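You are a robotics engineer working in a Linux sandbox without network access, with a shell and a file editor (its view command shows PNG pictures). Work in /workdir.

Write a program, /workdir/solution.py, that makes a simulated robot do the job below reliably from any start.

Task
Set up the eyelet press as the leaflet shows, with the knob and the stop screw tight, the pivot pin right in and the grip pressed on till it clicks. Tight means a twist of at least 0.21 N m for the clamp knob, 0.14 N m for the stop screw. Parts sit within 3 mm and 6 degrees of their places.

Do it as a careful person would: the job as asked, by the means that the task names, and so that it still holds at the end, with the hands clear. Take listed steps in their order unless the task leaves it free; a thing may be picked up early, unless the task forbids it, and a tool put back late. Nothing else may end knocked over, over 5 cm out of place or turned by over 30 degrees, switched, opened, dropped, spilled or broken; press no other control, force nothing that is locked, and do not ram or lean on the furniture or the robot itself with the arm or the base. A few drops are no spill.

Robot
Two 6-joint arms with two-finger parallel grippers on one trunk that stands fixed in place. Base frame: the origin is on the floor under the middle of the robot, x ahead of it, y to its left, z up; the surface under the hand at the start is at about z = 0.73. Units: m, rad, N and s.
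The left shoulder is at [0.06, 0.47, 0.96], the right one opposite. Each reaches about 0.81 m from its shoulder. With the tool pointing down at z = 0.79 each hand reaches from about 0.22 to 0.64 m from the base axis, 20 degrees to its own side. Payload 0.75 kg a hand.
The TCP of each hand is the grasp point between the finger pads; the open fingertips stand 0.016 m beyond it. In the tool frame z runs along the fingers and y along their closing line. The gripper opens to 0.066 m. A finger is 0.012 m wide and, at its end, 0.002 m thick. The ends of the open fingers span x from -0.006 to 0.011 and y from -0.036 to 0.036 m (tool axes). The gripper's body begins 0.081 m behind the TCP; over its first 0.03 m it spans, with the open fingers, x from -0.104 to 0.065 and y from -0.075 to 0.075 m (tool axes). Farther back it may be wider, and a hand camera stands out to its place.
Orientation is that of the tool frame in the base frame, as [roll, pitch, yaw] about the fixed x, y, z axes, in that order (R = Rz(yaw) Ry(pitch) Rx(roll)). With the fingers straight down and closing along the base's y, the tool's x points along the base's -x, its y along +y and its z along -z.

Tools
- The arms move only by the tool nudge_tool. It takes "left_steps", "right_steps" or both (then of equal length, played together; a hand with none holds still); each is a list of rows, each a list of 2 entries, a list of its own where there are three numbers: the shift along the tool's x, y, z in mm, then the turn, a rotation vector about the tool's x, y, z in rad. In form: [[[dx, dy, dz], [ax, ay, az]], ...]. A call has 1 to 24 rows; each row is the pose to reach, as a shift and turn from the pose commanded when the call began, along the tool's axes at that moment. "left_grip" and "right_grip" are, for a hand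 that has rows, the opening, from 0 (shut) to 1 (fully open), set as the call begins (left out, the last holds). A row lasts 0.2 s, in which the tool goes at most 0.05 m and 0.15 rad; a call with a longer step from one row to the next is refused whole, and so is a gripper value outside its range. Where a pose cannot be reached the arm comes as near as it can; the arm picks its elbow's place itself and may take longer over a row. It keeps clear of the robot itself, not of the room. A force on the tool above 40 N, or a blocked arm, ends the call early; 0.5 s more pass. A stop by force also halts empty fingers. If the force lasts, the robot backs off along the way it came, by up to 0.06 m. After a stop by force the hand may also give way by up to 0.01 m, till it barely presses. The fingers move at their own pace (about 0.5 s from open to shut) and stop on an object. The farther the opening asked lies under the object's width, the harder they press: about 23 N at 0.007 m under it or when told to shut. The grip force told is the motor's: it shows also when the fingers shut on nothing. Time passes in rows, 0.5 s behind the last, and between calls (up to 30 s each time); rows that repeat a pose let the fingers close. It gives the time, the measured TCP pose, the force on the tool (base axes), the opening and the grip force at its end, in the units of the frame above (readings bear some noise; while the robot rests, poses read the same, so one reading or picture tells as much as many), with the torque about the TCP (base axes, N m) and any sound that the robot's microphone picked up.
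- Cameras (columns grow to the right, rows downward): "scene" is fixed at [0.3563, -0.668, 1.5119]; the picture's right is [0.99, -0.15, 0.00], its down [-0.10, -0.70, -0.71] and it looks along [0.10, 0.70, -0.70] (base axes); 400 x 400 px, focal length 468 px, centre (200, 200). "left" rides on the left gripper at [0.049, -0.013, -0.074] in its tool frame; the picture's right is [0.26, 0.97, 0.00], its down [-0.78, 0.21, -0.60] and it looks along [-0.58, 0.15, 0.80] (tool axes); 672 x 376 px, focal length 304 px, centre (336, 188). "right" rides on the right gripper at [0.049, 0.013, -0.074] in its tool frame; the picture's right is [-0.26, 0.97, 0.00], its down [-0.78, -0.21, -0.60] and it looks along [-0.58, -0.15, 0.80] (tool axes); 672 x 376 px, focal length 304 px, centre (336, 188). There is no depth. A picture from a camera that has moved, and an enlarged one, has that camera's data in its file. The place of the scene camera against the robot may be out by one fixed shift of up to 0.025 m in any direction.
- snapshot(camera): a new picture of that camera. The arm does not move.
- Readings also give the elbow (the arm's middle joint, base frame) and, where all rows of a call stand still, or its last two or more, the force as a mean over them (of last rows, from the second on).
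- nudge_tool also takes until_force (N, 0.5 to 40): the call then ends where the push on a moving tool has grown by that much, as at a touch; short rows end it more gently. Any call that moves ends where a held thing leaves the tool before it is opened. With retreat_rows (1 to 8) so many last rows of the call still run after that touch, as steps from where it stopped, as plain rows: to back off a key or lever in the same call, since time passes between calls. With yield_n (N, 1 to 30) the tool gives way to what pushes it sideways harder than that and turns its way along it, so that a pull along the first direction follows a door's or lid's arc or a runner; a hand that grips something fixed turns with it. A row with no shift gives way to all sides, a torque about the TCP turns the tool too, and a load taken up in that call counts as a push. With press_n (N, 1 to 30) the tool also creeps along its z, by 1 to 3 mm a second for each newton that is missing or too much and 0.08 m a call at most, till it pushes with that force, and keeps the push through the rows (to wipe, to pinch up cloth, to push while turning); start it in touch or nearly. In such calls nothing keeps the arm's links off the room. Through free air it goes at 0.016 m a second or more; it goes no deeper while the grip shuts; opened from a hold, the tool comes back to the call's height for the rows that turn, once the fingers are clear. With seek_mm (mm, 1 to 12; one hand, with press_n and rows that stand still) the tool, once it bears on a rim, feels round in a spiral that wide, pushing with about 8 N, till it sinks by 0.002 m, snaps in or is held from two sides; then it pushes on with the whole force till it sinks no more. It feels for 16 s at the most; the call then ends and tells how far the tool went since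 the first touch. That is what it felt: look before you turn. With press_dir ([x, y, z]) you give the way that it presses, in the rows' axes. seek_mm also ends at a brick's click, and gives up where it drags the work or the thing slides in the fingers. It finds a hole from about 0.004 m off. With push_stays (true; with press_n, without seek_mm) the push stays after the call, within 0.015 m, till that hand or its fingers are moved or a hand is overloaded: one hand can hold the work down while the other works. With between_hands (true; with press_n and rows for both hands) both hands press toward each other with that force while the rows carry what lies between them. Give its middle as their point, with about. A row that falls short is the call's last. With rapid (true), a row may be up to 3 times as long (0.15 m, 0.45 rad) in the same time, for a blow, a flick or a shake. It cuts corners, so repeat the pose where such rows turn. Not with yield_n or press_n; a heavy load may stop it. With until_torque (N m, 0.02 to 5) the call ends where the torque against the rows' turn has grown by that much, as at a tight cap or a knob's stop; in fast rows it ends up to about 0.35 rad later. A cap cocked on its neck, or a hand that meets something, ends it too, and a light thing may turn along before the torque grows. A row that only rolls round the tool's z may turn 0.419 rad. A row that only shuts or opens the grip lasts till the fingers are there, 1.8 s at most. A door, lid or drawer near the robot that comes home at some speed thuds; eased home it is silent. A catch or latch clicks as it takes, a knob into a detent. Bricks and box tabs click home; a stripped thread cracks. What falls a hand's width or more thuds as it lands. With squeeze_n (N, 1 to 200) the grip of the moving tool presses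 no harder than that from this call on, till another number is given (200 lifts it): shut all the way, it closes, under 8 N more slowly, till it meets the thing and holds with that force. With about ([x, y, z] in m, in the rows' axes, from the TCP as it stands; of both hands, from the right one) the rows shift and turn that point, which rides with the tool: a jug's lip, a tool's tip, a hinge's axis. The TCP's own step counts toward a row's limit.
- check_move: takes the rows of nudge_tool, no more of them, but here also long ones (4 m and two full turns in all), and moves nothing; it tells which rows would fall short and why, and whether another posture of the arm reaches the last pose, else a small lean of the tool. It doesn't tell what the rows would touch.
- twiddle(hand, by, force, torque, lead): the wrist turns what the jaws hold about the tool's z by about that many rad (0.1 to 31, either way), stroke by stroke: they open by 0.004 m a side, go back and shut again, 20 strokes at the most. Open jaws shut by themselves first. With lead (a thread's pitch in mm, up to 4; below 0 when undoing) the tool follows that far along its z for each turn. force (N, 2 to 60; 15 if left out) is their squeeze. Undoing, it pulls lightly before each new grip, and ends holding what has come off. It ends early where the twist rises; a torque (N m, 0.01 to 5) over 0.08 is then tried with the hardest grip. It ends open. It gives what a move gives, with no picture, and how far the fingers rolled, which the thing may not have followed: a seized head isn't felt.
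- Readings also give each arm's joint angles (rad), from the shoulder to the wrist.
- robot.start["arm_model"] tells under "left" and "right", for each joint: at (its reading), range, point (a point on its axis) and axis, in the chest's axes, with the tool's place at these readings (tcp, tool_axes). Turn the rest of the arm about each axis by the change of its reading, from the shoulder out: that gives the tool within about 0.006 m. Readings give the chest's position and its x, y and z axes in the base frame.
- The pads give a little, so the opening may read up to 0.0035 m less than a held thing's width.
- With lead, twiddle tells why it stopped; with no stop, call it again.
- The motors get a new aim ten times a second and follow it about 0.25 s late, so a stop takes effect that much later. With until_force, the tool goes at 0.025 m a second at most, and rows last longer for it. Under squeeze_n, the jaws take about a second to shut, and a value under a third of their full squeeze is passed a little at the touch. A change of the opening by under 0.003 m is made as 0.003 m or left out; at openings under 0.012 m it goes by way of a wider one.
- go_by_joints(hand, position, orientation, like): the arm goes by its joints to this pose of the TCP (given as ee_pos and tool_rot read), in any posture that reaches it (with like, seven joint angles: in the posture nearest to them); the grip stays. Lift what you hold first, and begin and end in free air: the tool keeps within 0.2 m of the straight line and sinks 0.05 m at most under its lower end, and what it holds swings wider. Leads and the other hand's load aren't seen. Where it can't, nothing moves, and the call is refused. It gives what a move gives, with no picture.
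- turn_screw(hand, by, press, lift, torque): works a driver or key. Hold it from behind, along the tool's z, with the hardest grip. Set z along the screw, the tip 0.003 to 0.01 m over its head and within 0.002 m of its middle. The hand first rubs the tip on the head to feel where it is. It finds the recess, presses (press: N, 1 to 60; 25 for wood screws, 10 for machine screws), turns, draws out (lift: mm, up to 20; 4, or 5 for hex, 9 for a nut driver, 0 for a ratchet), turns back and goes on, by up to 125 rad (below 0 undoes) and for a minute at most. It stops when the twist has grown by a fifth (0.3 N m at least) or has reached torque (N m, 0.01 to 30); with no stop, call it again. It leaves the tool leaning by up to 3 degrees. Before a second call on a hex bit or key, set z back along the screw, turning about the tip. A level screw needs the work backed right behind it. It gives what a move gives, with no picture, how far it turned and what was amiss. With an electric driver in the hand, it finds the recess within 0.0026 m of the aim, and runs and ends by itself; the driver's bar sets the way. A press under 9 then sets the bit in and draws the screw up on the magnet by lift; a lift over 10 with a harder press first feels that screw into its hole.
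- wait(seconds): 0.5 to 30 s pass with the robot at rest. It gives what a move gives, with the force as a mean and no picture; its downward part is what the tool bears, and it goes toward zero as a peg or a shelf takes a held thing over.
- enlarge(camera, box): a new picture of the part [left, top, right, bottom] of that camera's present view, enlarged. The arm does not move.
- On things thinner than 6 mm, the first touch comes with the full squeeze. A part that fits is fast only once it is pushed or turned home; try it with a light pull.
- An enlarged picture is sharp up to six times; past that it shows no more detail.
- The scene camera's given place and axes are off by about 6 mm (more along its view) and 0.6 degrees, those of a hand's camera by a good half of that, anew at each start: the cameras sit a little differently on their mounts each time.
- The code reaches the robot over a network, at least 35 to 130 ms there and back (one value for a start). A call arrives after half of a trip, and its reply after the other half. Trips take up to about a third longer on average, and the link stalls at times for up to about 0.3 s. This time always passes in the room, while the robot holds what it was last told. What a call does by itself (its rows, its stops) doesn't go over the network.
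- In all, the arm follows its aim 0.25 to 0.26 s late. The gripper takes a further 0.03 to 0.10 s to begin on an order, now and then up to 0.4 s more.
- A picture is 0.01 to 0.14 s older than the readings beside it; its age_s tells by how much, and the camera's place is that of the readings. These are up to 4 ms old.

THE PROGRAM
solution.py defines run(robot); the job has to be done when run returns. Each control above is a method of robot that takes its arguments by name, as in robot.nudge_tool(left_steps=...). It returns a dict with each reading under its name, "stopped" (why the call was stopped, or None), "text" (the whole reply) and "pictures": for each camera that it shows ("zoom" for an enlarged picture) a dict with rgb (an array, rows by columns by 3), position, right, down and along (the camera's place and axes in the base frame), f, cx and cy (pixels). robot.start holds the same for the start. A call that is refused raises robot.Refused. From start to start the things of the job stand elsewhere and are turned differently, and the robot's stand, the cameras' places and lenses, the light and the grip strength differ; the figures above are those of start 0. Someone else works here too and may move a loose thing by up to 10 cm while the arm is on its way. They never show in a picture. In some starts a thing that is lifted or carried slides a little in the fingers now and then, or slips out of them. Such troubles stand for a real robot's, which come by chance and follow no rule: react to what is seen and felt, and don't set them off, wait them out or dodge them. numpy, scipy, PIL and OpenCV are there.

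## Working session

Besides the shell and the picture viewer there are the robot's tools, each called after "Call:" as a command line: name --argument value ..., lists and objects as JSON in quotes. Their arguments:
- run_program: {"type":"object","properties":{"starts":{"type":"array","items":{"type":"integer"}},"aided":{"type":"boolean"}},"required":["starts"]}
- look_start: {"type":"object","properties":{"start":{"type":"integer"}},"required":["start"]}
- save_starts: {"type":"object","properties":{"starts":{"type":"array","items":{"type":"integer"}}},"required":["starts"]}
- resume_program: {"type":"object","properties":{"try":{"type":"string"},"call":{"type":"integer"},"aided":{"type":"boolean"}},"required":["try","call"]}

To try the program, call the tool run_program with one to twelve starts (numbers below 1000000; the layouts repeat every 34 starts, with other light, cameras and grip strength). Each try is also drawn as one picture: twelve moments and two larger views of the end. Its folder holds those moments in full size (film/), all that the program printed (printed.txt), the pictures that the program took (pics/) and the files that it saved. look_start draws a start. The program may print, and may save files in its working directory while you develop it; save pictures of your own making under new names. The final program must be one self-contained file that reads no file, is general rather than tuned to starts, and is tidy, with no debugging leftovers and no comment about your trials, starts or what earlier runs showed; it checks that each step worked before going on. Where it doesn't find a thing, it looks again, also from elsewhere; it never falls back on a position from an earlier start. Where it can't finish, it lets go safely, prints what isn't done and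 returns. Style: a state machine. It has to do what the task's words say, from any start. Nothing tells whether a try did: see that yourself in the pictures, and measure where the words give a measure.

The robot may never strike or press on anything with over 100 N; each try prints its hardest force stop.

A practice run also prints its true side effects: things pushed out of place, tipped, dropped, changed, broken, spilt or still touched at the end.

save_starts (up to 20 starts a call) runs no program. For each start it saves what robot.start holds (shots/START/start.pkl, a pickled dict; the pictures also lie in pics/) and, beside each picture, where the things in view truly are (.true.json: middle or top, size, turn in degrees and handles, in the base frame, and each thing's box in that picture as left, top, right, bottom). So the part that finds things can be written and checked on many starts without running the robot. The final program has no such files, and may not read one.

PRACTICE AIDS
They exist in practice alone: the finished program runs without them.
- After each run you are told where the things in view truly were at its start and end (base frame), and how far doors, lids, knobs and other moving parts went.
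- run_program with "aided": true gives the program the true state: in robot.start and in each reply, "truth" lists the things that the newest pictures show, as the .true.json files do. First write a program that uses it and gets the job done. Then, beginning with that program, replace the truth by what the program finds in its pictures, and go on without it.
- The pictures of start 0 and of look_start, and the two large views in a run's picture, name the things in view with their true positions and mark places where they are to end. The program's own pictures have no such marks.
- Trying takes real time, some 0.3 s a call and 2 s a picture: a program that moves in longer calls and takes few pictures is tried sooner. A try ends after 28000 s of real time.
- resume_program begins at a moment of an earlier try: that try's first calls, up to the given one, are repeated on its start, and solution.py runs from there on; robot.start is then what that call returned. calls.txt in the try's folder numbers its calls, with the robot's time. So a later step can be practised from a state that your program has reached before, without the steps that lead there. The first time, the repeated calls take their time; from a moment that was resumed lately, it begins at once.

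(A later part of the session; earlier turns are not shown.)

```bash
cd /workdir && cat src/l_fit.py src/m_secure.py
```

```text
# ------------------------------------------------------------------- fitting

COARSE_TO_FINE = (14, 8, 5, 3, 2, 1.5)
BLOCKED = 0.0028
# The lever goes in nose down, clear of the ram.
DIP = 3 * DEG


class Fitter(Handler):
    """Brings parts into their seats."""

    def __init__(self, robot):
        super().__init__(robot)
        self.drift, self.drift_doubt = np.zeros(3), np.eye(3)

    def target(self, stance, distance):
        """The tool's pose that holds the part so far before its seat.

        An arm that bears down on a rim skids away from its shoulder, so a part is lowered a little to the near side of its hole.
        """
        name = self.held[stance.hand][0]
        seat, frame = SEATS[name], self.frame(name)
        P = seat.before(frame, distance)
        T = self.carried(stance.hand, turned(P, frame[:3, 0] * -DIP * (name == "lever"), P[:3, 3]), stance.T)
        skid = unit((T[:3, 3] - SHOULDER[stance.hand]) * (1, 1, 0)) * -seat.way[2] * 0.0008 * (distance > seat.rim - 0.0046)
        return shifted(T, self.drift - skid)

    def misfit(self, hand):
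        """How far the held part is from its seat: along its way in, and across it."""
        name, G = self.held[hand]
        frame, seat = self.frame(name), SEATS[name]
        way, place = frame[:3, :3] @ seat.way, shifted(frame @ seat.T, self.drift)
        d = gap(matched(name, self.arms[hand].tool() @ G, place), place)[0]
        return d @ way, d - way * (d @ way)

    def fit_near(self, eye, view, name, T, point):
        """Fits a thing whose turn is known well in an enlarged picture; gives a point's shift and its covariance."""
        prior, others = pinned(spread(0.0015, 0.006), T, point), self.screens(eye, [name])
        fit = max((fit_edges(SHAPES[name], T, [view], prior, others, widths) for widths in (COARSE_TO_FINE, COARSE_TO_FINE[2:])), key=merit)
        ray = unit(point - view.T[:3, 3])
        cover = fit.doubt(point, 0.006) + np.outer(ray, ray) * 0.0005 ** 2 + np.eye(3) * 0.0001 ** 2
        shift = apply(fit.T @ inv(T), point) - point
        note("  near", eye, name, merit(fit), fit.count, shift @ self.calibration.press[:3, :3] / MM, np.sqrt(np.diag(cover)) / MM)
        show("near_" + name, view, [(SHAPES[name], fit.T)], others)
        return (shift, cover) if merit(fit) > 0.4 and view.inside(view.project(point)[0]) else (np.zeros(3), np.eye(3))

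    def gauge_lever(self, hand, view):
        """Finds in a side view how far the lever sticks out of the fingers, which that hand's own camera cannot tell."""
        tool, others = self.arms[hand].tool(), self.screens(OTHER[hand], ["lever"])
        T = tool @ self.held[hand][1]
        fits = [fit_edges(SHAPES["lever"], shifted(T, T[:3, 2] * d * MM), [view], spread(0.002, 0.01), others, (6, 4, 2.5, 1.5), most=300)
                for d in range(-21, 22, 3)]
        fit = max(fits, key=lambda f: merit(f) - 3 * norm(gap(T, f.T)[0]))
        note("gauge", merit(fit), fit.count, gap(T, fit.T)[0] @ T[:3, :3] / MM, np.round([merit(f) for f in fits], 2))
        show("gauge", view, [(SHAPES["lever"], fit.T)], others)
        if merit(fit) > 0.5:
            self.held[hand] = ("lever", inv(tool) @ shifted(T, T[:3, 2] * (gap(T, fit.T)[0] @ T[:3, 2])))

    def sight_seat(self, hand, eye):
        """Sees a held part and its seat in one picture, and so learns how far the arm's readings drift from the truth."""
        name, G = self.held[hand]
        seat, frame = SEATS[name], self.frame(name)
        mouth, tip = seat.before(frame, seat.rim)[:3, 3], matched(name, self.arms[hand].tool() @ G, frame @ seat.T)[:3, 3]
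        centre = middle(name, self.arms[hand].tool() @ G)
        view = self.look(eye, (mouth + centre) / 2, max(0.036, norm(mouth - centre) / 2 + 0.02))
        if eye == hand:
            self.check_held(hand, view)
        elif not self.sight_press(eye, [self.look(eye), view]):
            return
        elif name == "lever":
            self.gauge_lever(hand, view.crop(tip, 0.04, 2500))
        host, host_doubt = self.fit_near(eye, view, seat.host, self.things.get(seat.host, self.calibration.press), mouth)
        part, part_doubt = self.fit_near(eye, view, name, self.arms[hand].tool() @ self.held[hand][1], tip)
        gain = self.drift_doubt @ np.linalg.inv(self.drift_doubt + host_doubt + part_doubt)
        self.drift = self.drift + gain @ (host - part - self.drift)
        self.drift_doubt = self.drift_doubt - gain @ self.drift_doubt + np.eye(3) * 0.0002 ** 2
        note("drift", self.drift @ frame[:3, :3] / MM, "off", -self.misfit(hand)[1] @ frame[:3, :3] / MM)

    def broadside(self, hand, name, point):
        """The side from which a hand can well look across a part's way in."""
        side = unit((SHOULDER[hand] - point) * (1, 1, 0)) + 0.65 * EZ
        way = self.frame(name)[:3, :3] @ SEATS[name].way * (1, 1, 0)
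        return side - 0.8 * way * (side @ way)

    def watch(self, hand):
        """Brings the other hand's camera to where it sees the held part's way in from another side."""
        name, other = self.held[hand][0], OTHER[hand]
        mouth = SEATS[name].before(self.frame(name), SEATS[name].entry + 0.004)[:3, 3]
        return other == self.steadying or self.visit(other, mouth, 0.17, self.broadside(other, name, mouth), without=[name], room=0.03)

    def push(self, stance, distance, force=0.0):
        """Moves the held part toward a place on its way in, leaning on it with a force; tells whether the arm was stopped."""
        name = self.held[stance.hand][0]
        way = self.frame(name)[:3, :3] @ SEATS[name].way
        stopped = self.arms[stance.hand].line(self.target(stance, distance), free=False, pace=0.004, push=way * force)
        along, across = self.misfit(stance.hand)
        note("step", distance / MM, force, along / MM, -across @ self.calibration.press[:3, :3] / MM)
        self.check_grip(stance.hand)
        if along < distance + BLOCKED:
            self.drift = self.drift - 0.3 * across * (1, 1, name != "lever")
        return bool(stopped)

    def advance(self, stance):
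        """Moves a lined-up part in by steps, a little harder where it sticks; tells whether it went straight in."""
        name, lined_up = self.held[stance.hand][0], self.drift
        last = SEATS[name].release - 0.002
        first = max(SEATS[name].rim - 0.0045, last)
        for distance in np.linspace(first, last, math.ceil((first - last) / 0.009) + 1):
            forces = {"spring": (0,), "knob": (0, 1.5), "lever": (0,) if distance == first else (0, 3), "pin": (0, 4, 7)}
            for force in forces.get(name, (0, 4)):
                if self.push(stance, distance, force) or norm(self.drift - lined_up) > 0.0025:
                    return False
                if self.misfit(stance.hand)[0] < max(distance, last + 0.0017) + BLOCKED:
                    break
            else:
                return False
        return True

    def centre_shoe(self, stance):
        """Draws the shoe's hole over the thread by the knob that hangs in it; a knob that jumps into line knocks the die out."""
        hand, press, thread = stance.hand, self.calibration.press, SEATS["knob"].T[:3, 3]
        T, prior = self.target(stance, SEATS["knob"].release - 0.002), spread((0.003, 0.001, 0.0002), (0.002, 0.002, 0.02), press[:3, :3])
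        for _ in range(12):
            views = [self.look(hand, apply(press, (-0.04, 0, 0.02)), 0.055)]
            foot = fit_edges(SHAPES["press"], press, views, spread(0.002, 0.005), self.screens(hand, ["press"]), COARSE_TO_FINE[1:]).T
            starts = [foot @ SEATS["shoe"].T, foot @ inv(press) @ self.things["shoe"]]
            shoe = max((fit_edges(SHAPES["shoe"], S, views, prior, self.screens(hand, ["shoe"]), COARSE_TO_FINE[1:], starts[0])
                        for S in starts), key=merit)
            self.things["shoe"] = press @ inv(foot) @ shoe.T
            off = (apply(shoe.T, (-0.06, 0, 0)) - apply(foot, thread)) * (1, 1, 0)
            note("centre", merit(shoe), off @ press[:3, :3] / MM, self.misfit(hand)[0] / MM)
            if norm(off) < 0.00045 or merit(shoe) < 0.4:
                break
            T = shifted(T, -unit(off) * min(norm(off) + 0.0001, 0.0012))
            self.arms[hand].line(T, free=False)
        return stance

    def catch(self, stance):
        """Gives a screw a short turn in the mouth of its thread; gives the stance after it if a light pull shows that it has caught."""
        hand, space = stance.hand, self.spaces(self.held[stance.hand][0])[stance.hand]
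        for angle in (24, 15, 8):
            after = stance.screwed(angle * DEG)
            if after.cost < math.inf:
                after.check(space)
            if after.cost < stance.cost + 4:
                break
        else:
            after.opening, after.back = stance.opening, stance.back
        self.push(after, THREAD - 0.0018)
        height = self.misfit(hand)[0]
        self.push(after, height + 0.0036)
        self.check_held(hand)
        if self.misfit(hand)[0] > height + 0.0014:
            return None
        self.push(after, height)
        return after

    def cradle(self, stance):
        """Sets the lever's nose on the floor between the cheeks and slides it to the back, where its eye lines up with their holes."""
        arm = self.arms[stance.hand]
        for depth in (0.001, 0.002, 0.003, 0.004, 0.005):
            arm.line(shifted(self.target(stance, 0.002), -EZ * depth), free=False, pace=0.004)
            note("cradle", depth / MM, self.misfit(stance.hand)[0] / MM, -self.misfit(stance.hand)[1][2] / MM)
            if self.misfit(stance.hand)[1][2] > 0.001:
                break
        arm.line(shifted(self.target(stance, -0.002), -EZ * depth), free=False, pace=0.004)
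        note("cradle", self.misfit(stance.hand)[0] / MM, -self.misfit(stance.hand)[1][2] / MM)
        return stance

    def insert(self, stance):
        """Lines a held part up by sight and moves it in, anew whenever it meets the rim; gives the stance in which it ends."""
        hand, arm, name = stance.hand, self.arms[stance.hand], self.held[stance.hand][0]
        seat, watched = SEATS[name], None
        finish = {"knob": self.centre_shoe, "screw": self.catch, "lever": self.cradle}.get(name, lambda same: same)
        self.drift, self.drift_doubt, arm.heard = np.zeros(3), np.eye(3) * 0.001 ** 2, ""
        self.park(OTHER[hand])
        self.travel(hand, inverse(hand, shifted(stance.T, stance.place.exits[-1])))
        self.sight_press(hand, [self.look(hand)])
        self.check_held(hand)
        arm.line(self.target(stance, seat.entry))
        self.way_out[hand] = (stance.T, stance.place.exits[0], stance.opening)
        for attempt in range(10):
            self.sight_seat(hand, hand)
            if watched is None and (attempt or name == "lever" or np.trace(self.drift_doubt) > 0.0015 ** 2):
                watched = self.watch(hand)
            if watched:
                self.sight_seat(hand, OTHER[hand])
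            self.drift = self.drift + self.rng.normal(size=3) * 0.0001 * max(attempt - 3, 0)
            arm.settle(self.target(stance, seat.entry), self.held[hand][1][:3, 3], 0.0009, 3)
            if self.advance(stance) and (after := finish(stance)):
                return after
            back = self.frame(name)[:3, :3] @ seat.way * (self.misfit(hand)[0] - seat.entry)
            arm.line(shifted(arm.tool(), back), free=False, pace=0.006)
        raise Trouble("the " + name + " does not go in")


# ------------------------------------------------------ checking and securing

class Finisher(Fitter):
    """Checks parts that are in their seats, and drives them home."""

    def shortfall(self, name):
        """How far a part in its seat still has to go."""
        return (SEATS[name].T[:3, 3] - apply(inv(self.frame(name)), self.things[name][:3, 3])) @ SEATS[name].way

    def fit_seated(self, hand, name, views, least, within=math.inf):
        """Fits a part on the line of its way in; tells whether it is there, straight and within so much of its seat."""
        shape, seat, frame, others = SHAPES[name], SEATS[name], self.frame(name), self.screens(hand, [name])
        turn = (0.005, 0.005, 0.015) if name == "shoe" else (0.03, 0.03, 0.6 if name in SPINS else 0.03)
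        prior = spread(0.0003 if name == "lever" else 0.0008 + 0.004 * np.abs(seat.way), turn, frame[:3, :3])
        rough = views[-1].crop(middle(name, frame @ seat.T), shape.radius + 0.025, 2200)
        distances = (0,) if name == "lever" else (0, 0.003, 0.006, 0.009, self.shortfall(name))
        starts = [spun(seat.before(frame, d), a * DEG) for d in distances if d < within for a in SPINS.get(name, (0,))]
        fits = [(fit_edges(shape, T, [rough], prior, others, (4, 3, 2), most=300), T) for T in starts]
        fit, start = max(fits, key=lambda pair: pair[0].support)
        fit = fit_edges(shape, fit.T, views, prior, others, (3, 2, 1.3), start)
        off = gap(frame @ seat.T, fit.T)[0] @ frame[:3, :3]
        astray = max(norm(np.cross(off, seat.way)), off @ seat.way)
        straight = astray < 0.003 and norm(swing(start[:3, 2], fit.T[:3, 2])) < 6 * DEG
        there = merit(fit) > least and straight and -off @ seat.way < within
        note("seated", name, merit(fit), fit.count, off / MM, swing(start[:3, 2], fit.T[:3, 2]) / DEG, colour_share(name, fit.T, views[-1], self.neutral[hand]))
        show("seated_" + name, views[-1], [(shape, fit.T)], others)
        if there:
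            self.things[name] = fit.T
        return there

    def measure(self, name, hand, within):
        """Sees a part and the press in the same pictures, from other sides if need be; tells whether it is in its seat."""
        seat = SEATS[name]
        place = self.frame(name) @ seat.T
        spot = apply(place, (-0.05, 0, 0.012) if name == "shoe" else EZ * PINCHES[name][0][0] * MM)
        for eye in [eye for eye in (hand, OTHER[hand], hand) if eye != self.steadying]:
            side = self.broadside(eye, name, spot) + self.rng.normal(size=3) * 0.1
            self.park(OTHER[eye])
            if self.visit(eye, spot, 0.18 + SHAPES[name].radius / 2, side, without=SEATS, room=0.025):
                views = [self.look(eye), self.look(eye, middle(name, place), SHAPES[name].radius + 0.025)]
                framed = self.sight_press(eye, views) and (seat.host == "press" or self.fit_seated(eye, seat.host, views, 0.4))
                if framed and self.fit_seated(eye, name, views, 0.54, within):
                    return True
        return False

    def stroke(self, sweep, height, squeeze):
        """Grips a head, turns it through a sweep, opens and turns back; tells the turns made and the twist felt at their end."""
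        hand, arm = sweep[0].hand, self.arms[sweep[0].hand]
        path = arm.postures([shifted(stance.T, EZ * height) for stance in sweep])
        arm.opening = 0
        arm.follow(path[1:], pace=1, free=False, push=-EZ, squeeze_n=squeeze)
        reached = int(np.argmin([norm(q - arm.angles()) for q in path]))
        twist = (arm.reply[hand + "_torque"] + np.cross(gap(sweep[0].place.P, arm.tool())[0], arm.reply[hand + "_ft_force"]))[2]
        note("stroke", height / MM, reached, len(path) - 1, arm.width / MM, twist, arm.reply[hand + "_torque"][2], arm.reply[hand + "_ft_force"])
        if abs(arm.width - sweep[0].hold.width) > 0.005:
            raise Trouble("the fingers missed the head that they were to turn")
        arm.opening = sweep[0].opening
        arm.follow(path[max(reached - 1, 0)::-1], pace=1, squeeze_n=200)
        return reached / (len(path) - 1) * (len(sweep) - 1) * NOTCH / 360, twist

    def tighten(self, name):
        """Runs a thread down with a grip that slips before it strips; tells whether the twist grew by as much as is asked."""
        sweep = best_sweep(name, self.calibration.press @ SEATS[name].T, self.spaces(name))
        if not sweep:
            raise Trouble("there is no way to turn the " + name)
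        hand, arm, height = sweep[0].hand, self.arms[sweep[0].hand], self.shortfall(name)
        height = THREAD if height > THREAD - 0.002 else height
        T = shifted(sweep[0].T, EZ * height)
        self.park(OTHER[hand])
        self.withdraw(hand)
        arm.opening = sweep[0].opening = sweep[0].hold.width + 0.012
        self.travel(hand, inverse(hand, shifted(T, -T[:3, 2] * 0.04)))
        self.sight_press(hand, [self.look(hand)])
        self.way_out[hand] = (T, -T[:3, 2] * 0.04, arm.opening)
        arm.settle(T, PINCH, 0.001)
        loose, felt = [0.1], 0
        while height > (-0.3 if felt > 1 else -1.5) * PITCH:
            turns, twist = self.stroke(sweep, max(height, 0), 22 if height > PITCH else 30)
            height -= max(turns, 0.05) * PITCH
            if height > PITCH:
                loose.append(twist)
            else:
                felt += twist - np.median(loose) > TWISTS[name]
        self.withdraw(hand)
        return felt > 0

    def poke(self, name, forces):
        """Presses a part home with shut fingertips, harder and harder; tells whether it clicked."""
        stance = best_poke(name, self.things[name], self.spaces(name))
        if stance is None:
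            raise Trouble("there is no way to press on the " + name)
        hand, arm, out = stance.hand, self.arms[stance.hand], stance.place.exits[0]
        self.park(OTHER[hand])
        self.withdraw(hand)
        arm.opening = 0
        self.travel(hand, inverse(hand, shifted(stance.T, out)))
        self.way_out[hand] = (stance.T, out, 0)
        arm.settle(shifted(stance.T, unit(out) * 0.003), limit=0.001)
        T, arm.heard = shifted(stance.T, -unit(out) * self.shortfall(name)), ""
        aim = T
        for force in forces:
            stopped = arm.line(aim, free=False, pace=0.003, push=-unit(out) * force)
            stray = gap(arm.tool(), T)[0]
            note("poke", force, -stray @ self.calibration.press[:3, :3] / MM, np.array(arm.reply[hand + "_ft_force"]) @ self.calibration.press[:3, :3])
            if stopped or arm.clicked() or norm(stray) > 0.007:
                break
            aim = shifted(aim, stray - unit(out) * (stray @ unit(out)))
        arm.relax()
        self.withdraw(hand)
        return arm.clicked()
```

```bash
cd /workdir && cat src/n_job.py && cat src/k_work.py
```

```text
# ------------------------------------------------------------------- the job

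# The forces with which a part is pushed home while it is held, and afterwards with the fingertips.
PUSHES = {"shoe": (3,), "pin": (4,), "grip": (4, 8, 11, 14)}
POKES = {"shoe": (1.5, 3), "pin": (2, 5, 9), "grip": range(4, 35, 3)}
# The part that, once fitted, keeps another from being taken out.
LOCKS = {"shoe": "knob", "die": "ram", "spring": "ram", "ram": "lever"}
PATIENCE = 14


class Job(Finisher):
    """The state machine: each state does one step and gives the state that follows."""

    def __init__(self, robot):
        super().__init__(robot)
        self.part, self.moving, self.hand, self.stances = "shoe", None, "left", {}
        self.secured, self.checked, self.unseen, self.unfelt, self.unwanted = set(), set(), set(), set(), set()
        self.calibrated, self.reviewed = False, False
        self.searches, self.troubles = collections.Counter(), collections.Counter()

    def run(self):
        state = self.calibrating
        while state:
            note("STATE", state.__name__, self.part)
            try:
                state = state()
            except Exception as trouble:
                note("TROUBLE", trouble, "" if isinstance(trouble, Trouble) else traceback.format_exc())
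                self.troubles[self.part] += 1
                state = self.recovering
            if state and self.troubles[self.part] > PATIENCE:
                state = self.finishing

    def calibrating(self):
        views = []
        for hand in HANDS:
            self.park(OTHER[hand])
            self.find_press(hand)
            self.things = dict.fromkeys(("clutter", "backdrop"), self.calibration.press)
            views += self.calibrate(hand)
        self.things["leaflet"] = leaflet_pose(views, self.calibration.press)
        self.calibrated = True
        return self.choosing

    def missing(self):
        """The things that are to be looked for: all for a while, and the part that is due until it is found."""
        return [name for name in BOARDS[::-1] + tuple(SEATS) if name not in self.things and not self.holder(name)
                and (self.searches[name] < 2 or name in (self.part, MATES.get(self.part)))]

    def choosing(self):
        """Goes through the parts in the leaflet's order, and at the end checks them all once more."""
        due = [name for name in SEATS if name not in self.checked]
        if not due and not self.reviewed:
            self.checked, self.reviewed = set(), True
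            return self.choosing
        if not due:
            return self.finishing
        self.part = "pin" if self.steadying else due[0]
        if self.part in self.placed:
            return self.checking
        if self.missing():
            self.unwanted = set(SEATS)
        self.unwanted = {name for name in self.unwanted if self.holder(name)}
        if self.unwanted:
            return self.unloading
        if self.missing():
            return self.searching
        self.things.pop("clutter", None)
        return self.fetching

    def searching(self):
        """Looks for what is missing; a part that got lost and is not on the bench may have dropped into its seat."""
        names = self.missing()
        name = names[0]
        names = [name] if name in BOARDS else names
        centre = self.last_seen.get(name, apply(self.calibration.press, (-0.05, -0.25 if name == "rest" else 0.24, 0)))
        spread_by = (0.07 if name in self.last_seen else 0.17) * (1 + self.searches[name])
        self.survey(names, centre, spread_by)
        for sought in names:
            self.searches[sought] = 0 if sought in self.things else self.searches[sought] + 1
        if name in self.things:
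            return self.choosing
        self.troubles[self.part] += 2 * (name in (self.part, MATES.get(self.part)))
        if name == self.part != "lever" and name in self.last_seen:
            self.things[name] = self.frame(name) @ SEATS[name].T
            self.placed.add(name)
        raise Trouble("the " + name + " was not found")

    def next_moves(self):
        """The part to handle now and its stances. The pin has to be in hand before the lever goes to its seat."""
        if self.part != "lever":
            return self.plan_past_others(self.part)
        if self.holder("pin"):
            chain = self.plan("pin")
            return self.plan_past_others("lever") if len(chain) == 1 else ("pin", chain)
        name, chain = self.plan_past_others("lever")
        return self.plan_past_others("pin") if name == "lever" and 0 < len(chain) < 3 else (name, chain)

    def fetching(self):
        """Makes the next move toward holding the part that is due before its seat; a mate that finds no way books its stance first."""
        self.moving, chain = self.next_moves()
        note("PLAN", self.moving, " | ".join("%s c%.1f+%.1f t%.0f" % (s.hand[0], s.cost, s.hold.cost, math.acos(min(1, -s.T[2, 2])) / DEG) for s in chain))
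        if not chain:
            self.unwanted, self.booked = set(SEATS), {}
            self.make_room(self.moving)
            if self.moving in MATES:
                self.plan(self.moving)
            raise Trouble("there is no way to handle the " + self.moving)
        self.hand, self.stances[self.moving] = chain[0].hand, chain[0]
        if chain[0].place.seated:
            return self.inserting
        if self.holder(self.moving):
            self.put(chain[0])
        else:
            self.troubles[self.part] += 0.25
            self.take(self.moving, chain[0])
            self.unwanted = set() if chain[-1].place.seated else {self.moving}
        return self.choosing

    def unloading(self):
        """Lays a held part on a clear spot of the bench."""
        self.steadying, self.moving = None, max(self.unwanted)
        hand = self.holder(self.moving)
        self.withdraw(hand)
        for drop in (0, 0.003, 0.008):
            if chain := self.plan(self.moving, aside=True, drop=drop):
                self.put(chain[0])
                break
        self.free(hand)
        return self.choosing

    def inserting(self):
        self.stances[self.part] = self.insert(self.stances[self.part])
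        if self.part != "lever":
            return self.releasing
        self.steadying = self.hand
        self.arms[self.hand].relax()
        return self.choosing

    def releasing(self):
        """Pushes the part home, if it is one that is pushed, and lets go of it."""
        arm, stance = self.arms[self.hand], self.stances[self.part]
        for force in PUSHES.get(self.part, ()):
            if not arm.clicked():
                self.push(stance, 0, force)
        self.placed.add(self.part)
        self.secured = self.secured | {self.part} if arm.clicked() and self.part == "grip" else self.secured - {self.part}
        self.let_go(stance)
        return self.checking

    def checking(self):
        """Looks whether the part sits as it should, and decides what it still needs."""
        name = self.part
        self.unseen.discard(name)
        locked = LOCKS.get(name) in self.placed
        if not self.measure(name, self.hand, 0.0022 if locked else math.inf):
            if locked or name in self.secured - {"shoe", "pin"} or self.reviewed and name == "lever":
                self.checked.add(name)
                self.unseen.add(name)
                return self.choosing
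            undone = {name, "pin", "grip"} if name == "lever" else {name}
            self.placed, self.checked = self.placed - undone, self.checked - undone
            self.forget(name)
            raise Trouble("the " + name + " is not in its seat")
        if name not in self.secured:
            if name in TWISTS:
                return self.tightening
            if name == "grip" or name in POKES and self.shortfall(name) > 0.0007:
                return self.pressing
        if self.shortfall(name) > (0.0012 if name in TWISTS else 0.0022):
            self.secured.discard(name)
            self.placed -= {name} - set(TWISTS) - set(POKES)
            raise Trouble("the " + name + " is not right in")
        self.checked.add(name)
        if name == "die" and "knob" not in self.placed and self.shortfall("shoe") > 0.0007:
            self.checked.remove("shoe")
            self.secured.discard("shoe")
        if self.steadying:
            self.part, self.hand, self.steadying = "lever", self.steadying, None
            return self.releasing
        return self.choosing

    def tightening(self):
        """Tightens a thread, and once more if the joints' friction hid the twist the first time."""
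        if self.tighten(self.part):
            self.unfelt.discard(self.part)
        elif self.part not in self.unfelt:
            self.unfelt.add(self.part)
            return self.checking
        self.secured |= {self.part, SEATS[self.part].host}
        self.checked -= {"die"} if self.part == "knob" else set()
        return self.checking

    def pressing(self):
        if not self.poke(self.part, POKES[self.part]) and self.part == "grip":
            raise Trouble("the grip has not clicked")
        self.secured.add(self.part)
        return self.checking

    def recovering(self):
        """Finds out what the hands still hold and gets them clear; the part that gave trouble will be taken up afresh."""
        for hand, (name, G) in list(self.held.items()):
            self.arms[hand].grip(0)
            if self.arms[hand].width < EMPTY:
                along, across = self.misfit(hand)
                self.things[name] = self.arms[hand].tool() @ self.held.pop(hand)[1]
                if name == self.part != "lever" and along < SEATS[name].entry + 0.02 and norm(across) < 0.015:
                    self.placed.add(name)
                else:
                    self.forget(name)
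        if self.steadying and not (self.holder("lever") and "pin" in self.placed):
            self.steadying, self.unwanted = None, set(MATES)
        self.unwanted.add(self.moving)
        self.checked -= {SEATS[self.part].host} - self.secured
        for hand in set(HANDS) - {self.steadying}:
            self.withdraw(hand)
        return self.choosing if self.calibrated else self.calibrating

    def finishing(self):
        """Lays down what the hands still hold, takes them clear of the press and reports."""
        self.steadying = None
        for hand in HANDS:
            try:
                self.free(hand)
                self.park(hand)
            except Exception as trouble:
                print("The", hand, "hand could not be parked:", trouble)
        due = [name for name in SEATS if name not in self.checked - self.unseen - self.unfelt]
        print("Not fitted, or not confirmed: " + ", ".join(due) if due else "The press is set up.")


# ------------------------------------------------------------------ handling

LIFT = EZ * 0.035
# The lever stays in its place only once the pin is in, so the two hands fit them together.
MATES = {"lever": "pin", "pin": "lever"}
# The least twist that counts as tight, the threads' pitch, and how far above its seat a thread catches.
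TWISTS, PITCH, THREAD = {"knob": 0.21, "screw": 0.14}, 0.001, 0.0061
# The tilts in which a part may be put down on the bench.
LAID = {"shoe": (0,), "die": (0, 62), "knob": (90, 180), "screw": (90, 180), "spring": (0, 90), "ram": (86,), "lever": (90,),
        "pin": (85, 180), "grip": (90,)}


class Handler(Cell):
    """Takes parts up and puts them down."""

    def __init__(self, robot):
        super().__init__(robot)
        self.placed, self.trodden, self.last_seen, self.booked = set(), np.zeros((0, 2)), {}, {}
        self.brush = collections.Counter()

    def holder(self, name):
        return next((hand for hand, (held, _) in self.held.items() if held == name), None)

    def frame(self, name):
        """The press's pose as it is implied by what a part goes into."""
        host, press = SEATS[name].host, self.calibration.press
        if host not in self.placed:
            return press
        return matched(host, self.things[host], press @ SEATS[host].T) @ inv(SEATS[host].T)

    def ground(self):
        """The edges of the stretch of bench on which things have been seen to stand."""
        corners = [apply(T, np.vstack(SHAPES[n].pieces)[::3])[:, :2] for n, T in self.things.items() if n in RESTS]
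        corners += [self.trodden, apply(self.calibration.press, [(-0.2, -0.12, 0), (-0.2, 0.25, 0), (0.05, 0, 0)])[:, :2]]
        hull = ConvexHull(np.vstack(corners))
        self.trodden = hull.points[hull.vertices]
        return hull.equations

    def stations(self, name, count, goal, drop):
        """Places where a part may be put down: at so many clear spots for each hand, and as many for both."""
        edges, shape = self.ground(), SHAPES[name]
        taken = self.obstacles([name])
        if name != "shoe" and "shoe" not in self.placed:
            taken.append((SHAPES["shoe"], shifted(SEATS["shoe"].before(self.calibration.press, 0.08), -EZ * 0.014)))

        def room(P):
            inside = -(P[:, :2] @ edges[:, :2].T + edges[:, 2]).max(1)
            return np.min([s.distance(apply(inv(T), P)) for s, T in taken] + [3 * inside + 0.06], axis=0)

        cells = np.array([(x, y, BENCH_Z + 0.005) for x in np.arange(0.28, 0.62, 0.01) for y in np.arange(-0.4, 0.45, 0.01)])
        tight = np.maximum(0.07 + shape.radius - room(cells), 0) ** 2 * 40 + np.maximum(0.33 - cells[:, 0], 0)
        tight += 2 * np.maximum(-0.15 - apply(inv(self.calibration.press), cells)[:, 0], 0)
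        reach = [np.abs(np.linalg.norm((cells - SHOULDER[hand])[:, :2], axis=1) - 0.42) for hand in HANDS]
        turns = [rot(EZ * yaw * DEG) @ rot(EY * tilt * DEG) for tilt in LAID[name] + (100,) * (name == "die" and count > 1)
                 for yaw in range(0, 360, 30 if tilt % 180 or name == "shoe" else 360)]
        places = []
        for far in (reach + [np.maximum(*reach)]) * count:
            spot = cells[(tight + far).argmin()]
            tight += 10 * (np.linalg.norm(cells - spot, axis=1) < 0.055)
            for R in turns:
                if room(apply(laid(name, R, spot), shape.P[::len(shape.P) // 60])).min() > 0.008:
                    places.append(Place(shifted(laid(name, R, spot), EZ * drop), [LIFT], goal=goal))
                    for roll in (-1, 1) * (name == "lever" and not goal):
                        places.append(Place(laid(name, R @ rot(EZ * roll * 90 * DEG), spot), [LIFT]))
                        tipped = shifted(laid(name, R @ rot(EZ * roll * 52 * DEG), spot), EZ * 0.005)
                        places.append(Place(tipped, [LIFT], slant=0.8, settles=places[-1]))
        return places

    def spaces(self, name, *without):
        """The free space of each hand that is at liberty to handle a part."""
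        rival = self.steadying and self.body(self.steadying)
        return {hand: Space(hand, self.obstacles((name,) + without), OPEN, None, rival, self.brush[name])
                for hand in HANDS if self.held.get(hand, [name])[0] == name}

    def resting_place(self, name):
        """Where a part lies. It leaves its seat the way it came, and near the press it is lifted no higher than need be."""
        T, seat, frame = self.things[name], SEATS[name], self.frame(name)
        way, d = frame[:3, :3] @ seat.way, gap(matched(name, T, frame @ seat.T), frame @ seat.T)[0]
        if -0.004 < d @ way < seat.rim and norm(np.cross(d, way)) < 0.004:
            return Place(T, [way * (d @ way - seat.entry)], slant=0.75)
        cramped = SHAPES["press"].distance(apply(inv(self.calibration.press), [middle(name, T)]))[0] < 0.03
        lift = EZ * 0.05 if name == "ram" else EZ * (0.022 if name == "knob" else 0.013) if cramped else LIFT
        return Place(T, [lift], slant=0.75, rolls=np.array([0, -8, 8, -15, 15] if name == "lever" else [0]) * DEG)

    def plan(self, name, aside=False, without=(), drop=0.0):
        """Stances that bring a part to its seat, or only out of the way; more places on the bench are tried as need be."""
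        frame, seat = self.frame(name), SEATS[name]
        hand = self.holder(name)
        held = hand and (hand, Hold(squared(name, self.held[hand][1]), self.arms[hand].width + 0.001, planned=False))
        spaces = self.spaces(name, *without)
        out, chain = frame[:3, :3] @ seat.way * (seat.release - seat.entry), []
        for count in (0, 1, 4):
            places = [] if held else [self.resting_place(name)]
            places += self.stations(name, count, aside, drop)
            if not aside:
                places.append(Place(seat.before(frame, seat.release), [out] + [out + EZ * 0.02] * (name == "shoe"), seat.hands,
                                    slant=2, seated=True, rival=self.booked.get(MATES.get(name)), turn=8 * DEG * (name == "screw")))
            if any(place.goal for place in places):
                cost, chain = cheapest_chain(name, places, spaces, held)
                if cost < (18, 36)[count > 0] - 8 * bool(held):
                    break
        if chain and name in MATES and not aside:
            last = chain[-1]
            self.booked[name] = body_balls(last.hand, last.q, last.opening)
        return chain

    def plan_past_others(self, name):
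        """A part and its stances: this one, or first a loose one that lies on it, in its way in or in the hands' way."""
        seat, frame = SEATS[name], self.frame(name)
        loose = [other for other in SEATS if other in self.things and other != name and other not in self.placed]
        swept = [(seat.before(frame, d), 0.004) for d in np.linspace(0, seat.entry, 4)]
        if name in self.things:
            swept += [(shifted(self.things[name], EZ * rise), 0.0015) for rise in (0.005, 0.015)]

        def clearance(other):
            P = apply(self.things[other], SHAPES[other].P[::9])
            return min(SHAPES[name].distance(apply(inv(T), P)).min() - margin for T, margin in swept)

        loose.sort(key=clearance)
        for other in itertools.takewhile(lambda other: clearance(other) < 0, loose):
            if chain := self.plan(other, aside=True):
                return other, chain
        own = self.plan(name)
        if not own or max(stance.cost for stance in own) > 12:
            near = [other for other in loose if clearance(other) < 0.09]
            for other in near:
                easier = self.plan(name, without=[other] if own else near)
                if easier and (not own or max(stance.cost for stance in easier) < 8) and (chain := self.plan(other, aside=True)):
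                    return other, chain
        return name, own

    def make_room(self, name):
        """Lets the fingers brush what is near a part; a part that lies close to the assumed backdrop shows that it is farther off."""
        self.brush[name] = min(self.brush[name] + 0.0015, 0.006)
        zone = self.things["backdrop"]
        if name in self.things and SHAPES["backdrop"].distance(apply(inv(zone), [middle(name, self.things[name])]))[0] < 0.05:
            self.things["backdrop"] = zone @ pose(None, (0.025, 0, -0.012))

    def aimed(self, name, stance):
        """The tool's pose for a stance, by the latest sight of the part, which has to agree with the plan."""
        T = matched(name, spun(self.things[name], stance.roll), stance.T @ stance.hold.G) @ inv(stance.hold.G)
        if norm(gap(T, stance.T)[0]) > 0.006 or norm(gap(T, stance.T)[1]) > 10 * DEG:
            raise Trouble("the " + name + " lies otherwise than was thought")
        return T

    def forget(self, name):
        self.last_seen[name] = middle(name, self.things.pop(name))
        self.certainty.pop(name, None)

    def refresh(self, hand, name):
        """Looks closely at a resting part. If it is gone it is forgotten, and so is a board that has gone with it."""
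        if self.sharpen(hand, name):
            return
        for board in [board for board in BOARDS if board in self.things]:
            under = [(SHAPES[board], self.things[board])]
            load = [part for part in SEATS if part in self.things and floor_under(middle(part, self.things[part]), under) > BENCH_Z]
            if name in load and not self.sharpen(hand, board):
                for thing in set(load + [board]) - {name}:
                    self.forget(thing)
        self.forget(name)
        raise Trouble("the " + name + " is not where it was")

    def view_afresh(self, hand, name):
        if name == "lever" or not self.in_sight(hand, name):
            self.visit(hand, middle(name, self.things[name]), 0.17 + SHAPES[name].radius, without=[name])
        self.refresh(hand, name)

    def seize(self, name, stance):
        """Comes to a part in two stages, looking at each, and grips it; gives the tool's pose."""
        hand, arm, T = stance.hand, self.arms[stance.hand], stance.T
        self.park(OTHER[hand])
        self.withdraw(hand)
        arm.opening = OPEN
        if name == "lever":
            self.view_afresh(hand, name)
            self.aimed(name, stance)
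        self.travel(hand, inverse(hand, shifted(T, stance.back * 0.06)))
        self.way_out[hand] = (T, stance.back * 0.06, stance.opening)
        for distance in (0.024, 0):
            if self.in_sight(hand, name):
                self.refresh(hand, name)
            T = self.aimed(name, stance)
            arm.opening = stance.opening
            arm.line(shifted(T, stance.back * (distance + 0.002)))
        arm.settle(T, PINCH, (0.0015, 0.0015, 0.001))
        note("at part", (inv(T) @ arm.tool())[:3, 3] / MM)
        before = inv(arm.tool()) @ spun(self.things[name], stance.roll)
        arm.grip(0)
        note("gripped", name, arm.width / MM, arm.reply[hand + "_finger_force"])
        if abs(arm.width - stance.hold.width) > 0.005:
            raise Trouble("the fingers missed the " + name)
        self.held[hand] = (name, shifted(before, EY * (middle(name, stance.hold.G) - middle(name, before))[1]))
        del self.things[name], self.way_out[hand]
        return T

    def take(self, name, stance):
        """Lifts a part; if it has to be taken again, another hold will be preferred."""
        stance.hold.cost += 1.5
        T = self.seize(name, stance)
        self.way_out[stance.hand] = (T, stance.place.exits[0], stance.opening)
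        self.withdraw(stance.hand)
        self.check_held(stance.hand)

    def check_grip(self, hand):
        """Makes sure, by an arm's last readings, that neither hand has lost its part."""
        for holder, (name, _) in self.held.items():
            if self.arms[hand].reply[holder + "_grip_width"] < EMPTY:
                raise Trouble("the " + name + " has slipped out")

    def check_held(self, hand, view=None):
        """Makes sure that a part is still in the fingers, and measures how it sits there."""
        self.check_grip(hand)
        if not self.inspect(hand, view):
            raise Trouble("the " + self.held[hand][0] + " is not made out in the fingers")

    def let_go(self, stance):
        """Opens the fingers and draws the hand away."""
        arm = self.arms[stance.hand]
        name, G = self.held.pop(stance.hand)
        self.things[name] = arm.tool() @ G
        self.certainty.pop(name, None)
        self.way_out[stance.hand] = (arm.tool(), stance.back * 0.06, stance.opening)
        self.withdraw(stance.hand)

    def carried(self, hand, P, like):
        """The tool's pose, near like, that gives the held part the pose P."""
        name, G = self.held[hand]
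        return matched(name, P, like @ G) @ inv(G)

    def put(self, stance):
        """Lays the held part on the bench."""
        hand, arm, P = stance.hand, self.arms[stance.hand], stance.T @ stance.hold.G
        name = self.held[hand][0]
        self.park(OTHER[hand])
        self.travel(hand, inverse(hand, shifted(stance.T, stance.place.exits[-1])))
        self.check_grip(hand)
        self.inspect(hand)
        T = self.carried(hand, P, stance.T)
        self.way_out[hand] = (T, LIFT, stance.opening)
        arm.line(shifted(T, EZ * 0.004))
        arm.line(shifted(T, -EZ * 0.0005), pace=0.003, free=False)
        self.let_go(stance)
        self.things[name] = matched(name, stance.place.settles.P, self.things[name])
        self.view_afresh(hand, name)

    def free(self, hand):
        """Rids a hand of its part, whatever way it is held, by lowering it until it touches."""
        if hand in self.held:
            arm = self.arms[hand]
            self.park(hand)
            T = arm.tool()
            fall = apply(T, np.vstack([self.held_points(hand), (0, 0, 0.02)]))[:, 2].min() - floor_under(T[:3, 3], self.obstacles())
            arm.line(shifted(T, -EZ * (fall - 0.002)), free=False, until_force=20)
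            self.last_seen[self.held.pop(hand)[0]] = arm.tool()[:3, 3]
            self.way_out[hand] = (arm.tool(), EZ * fall, OPEN)
```

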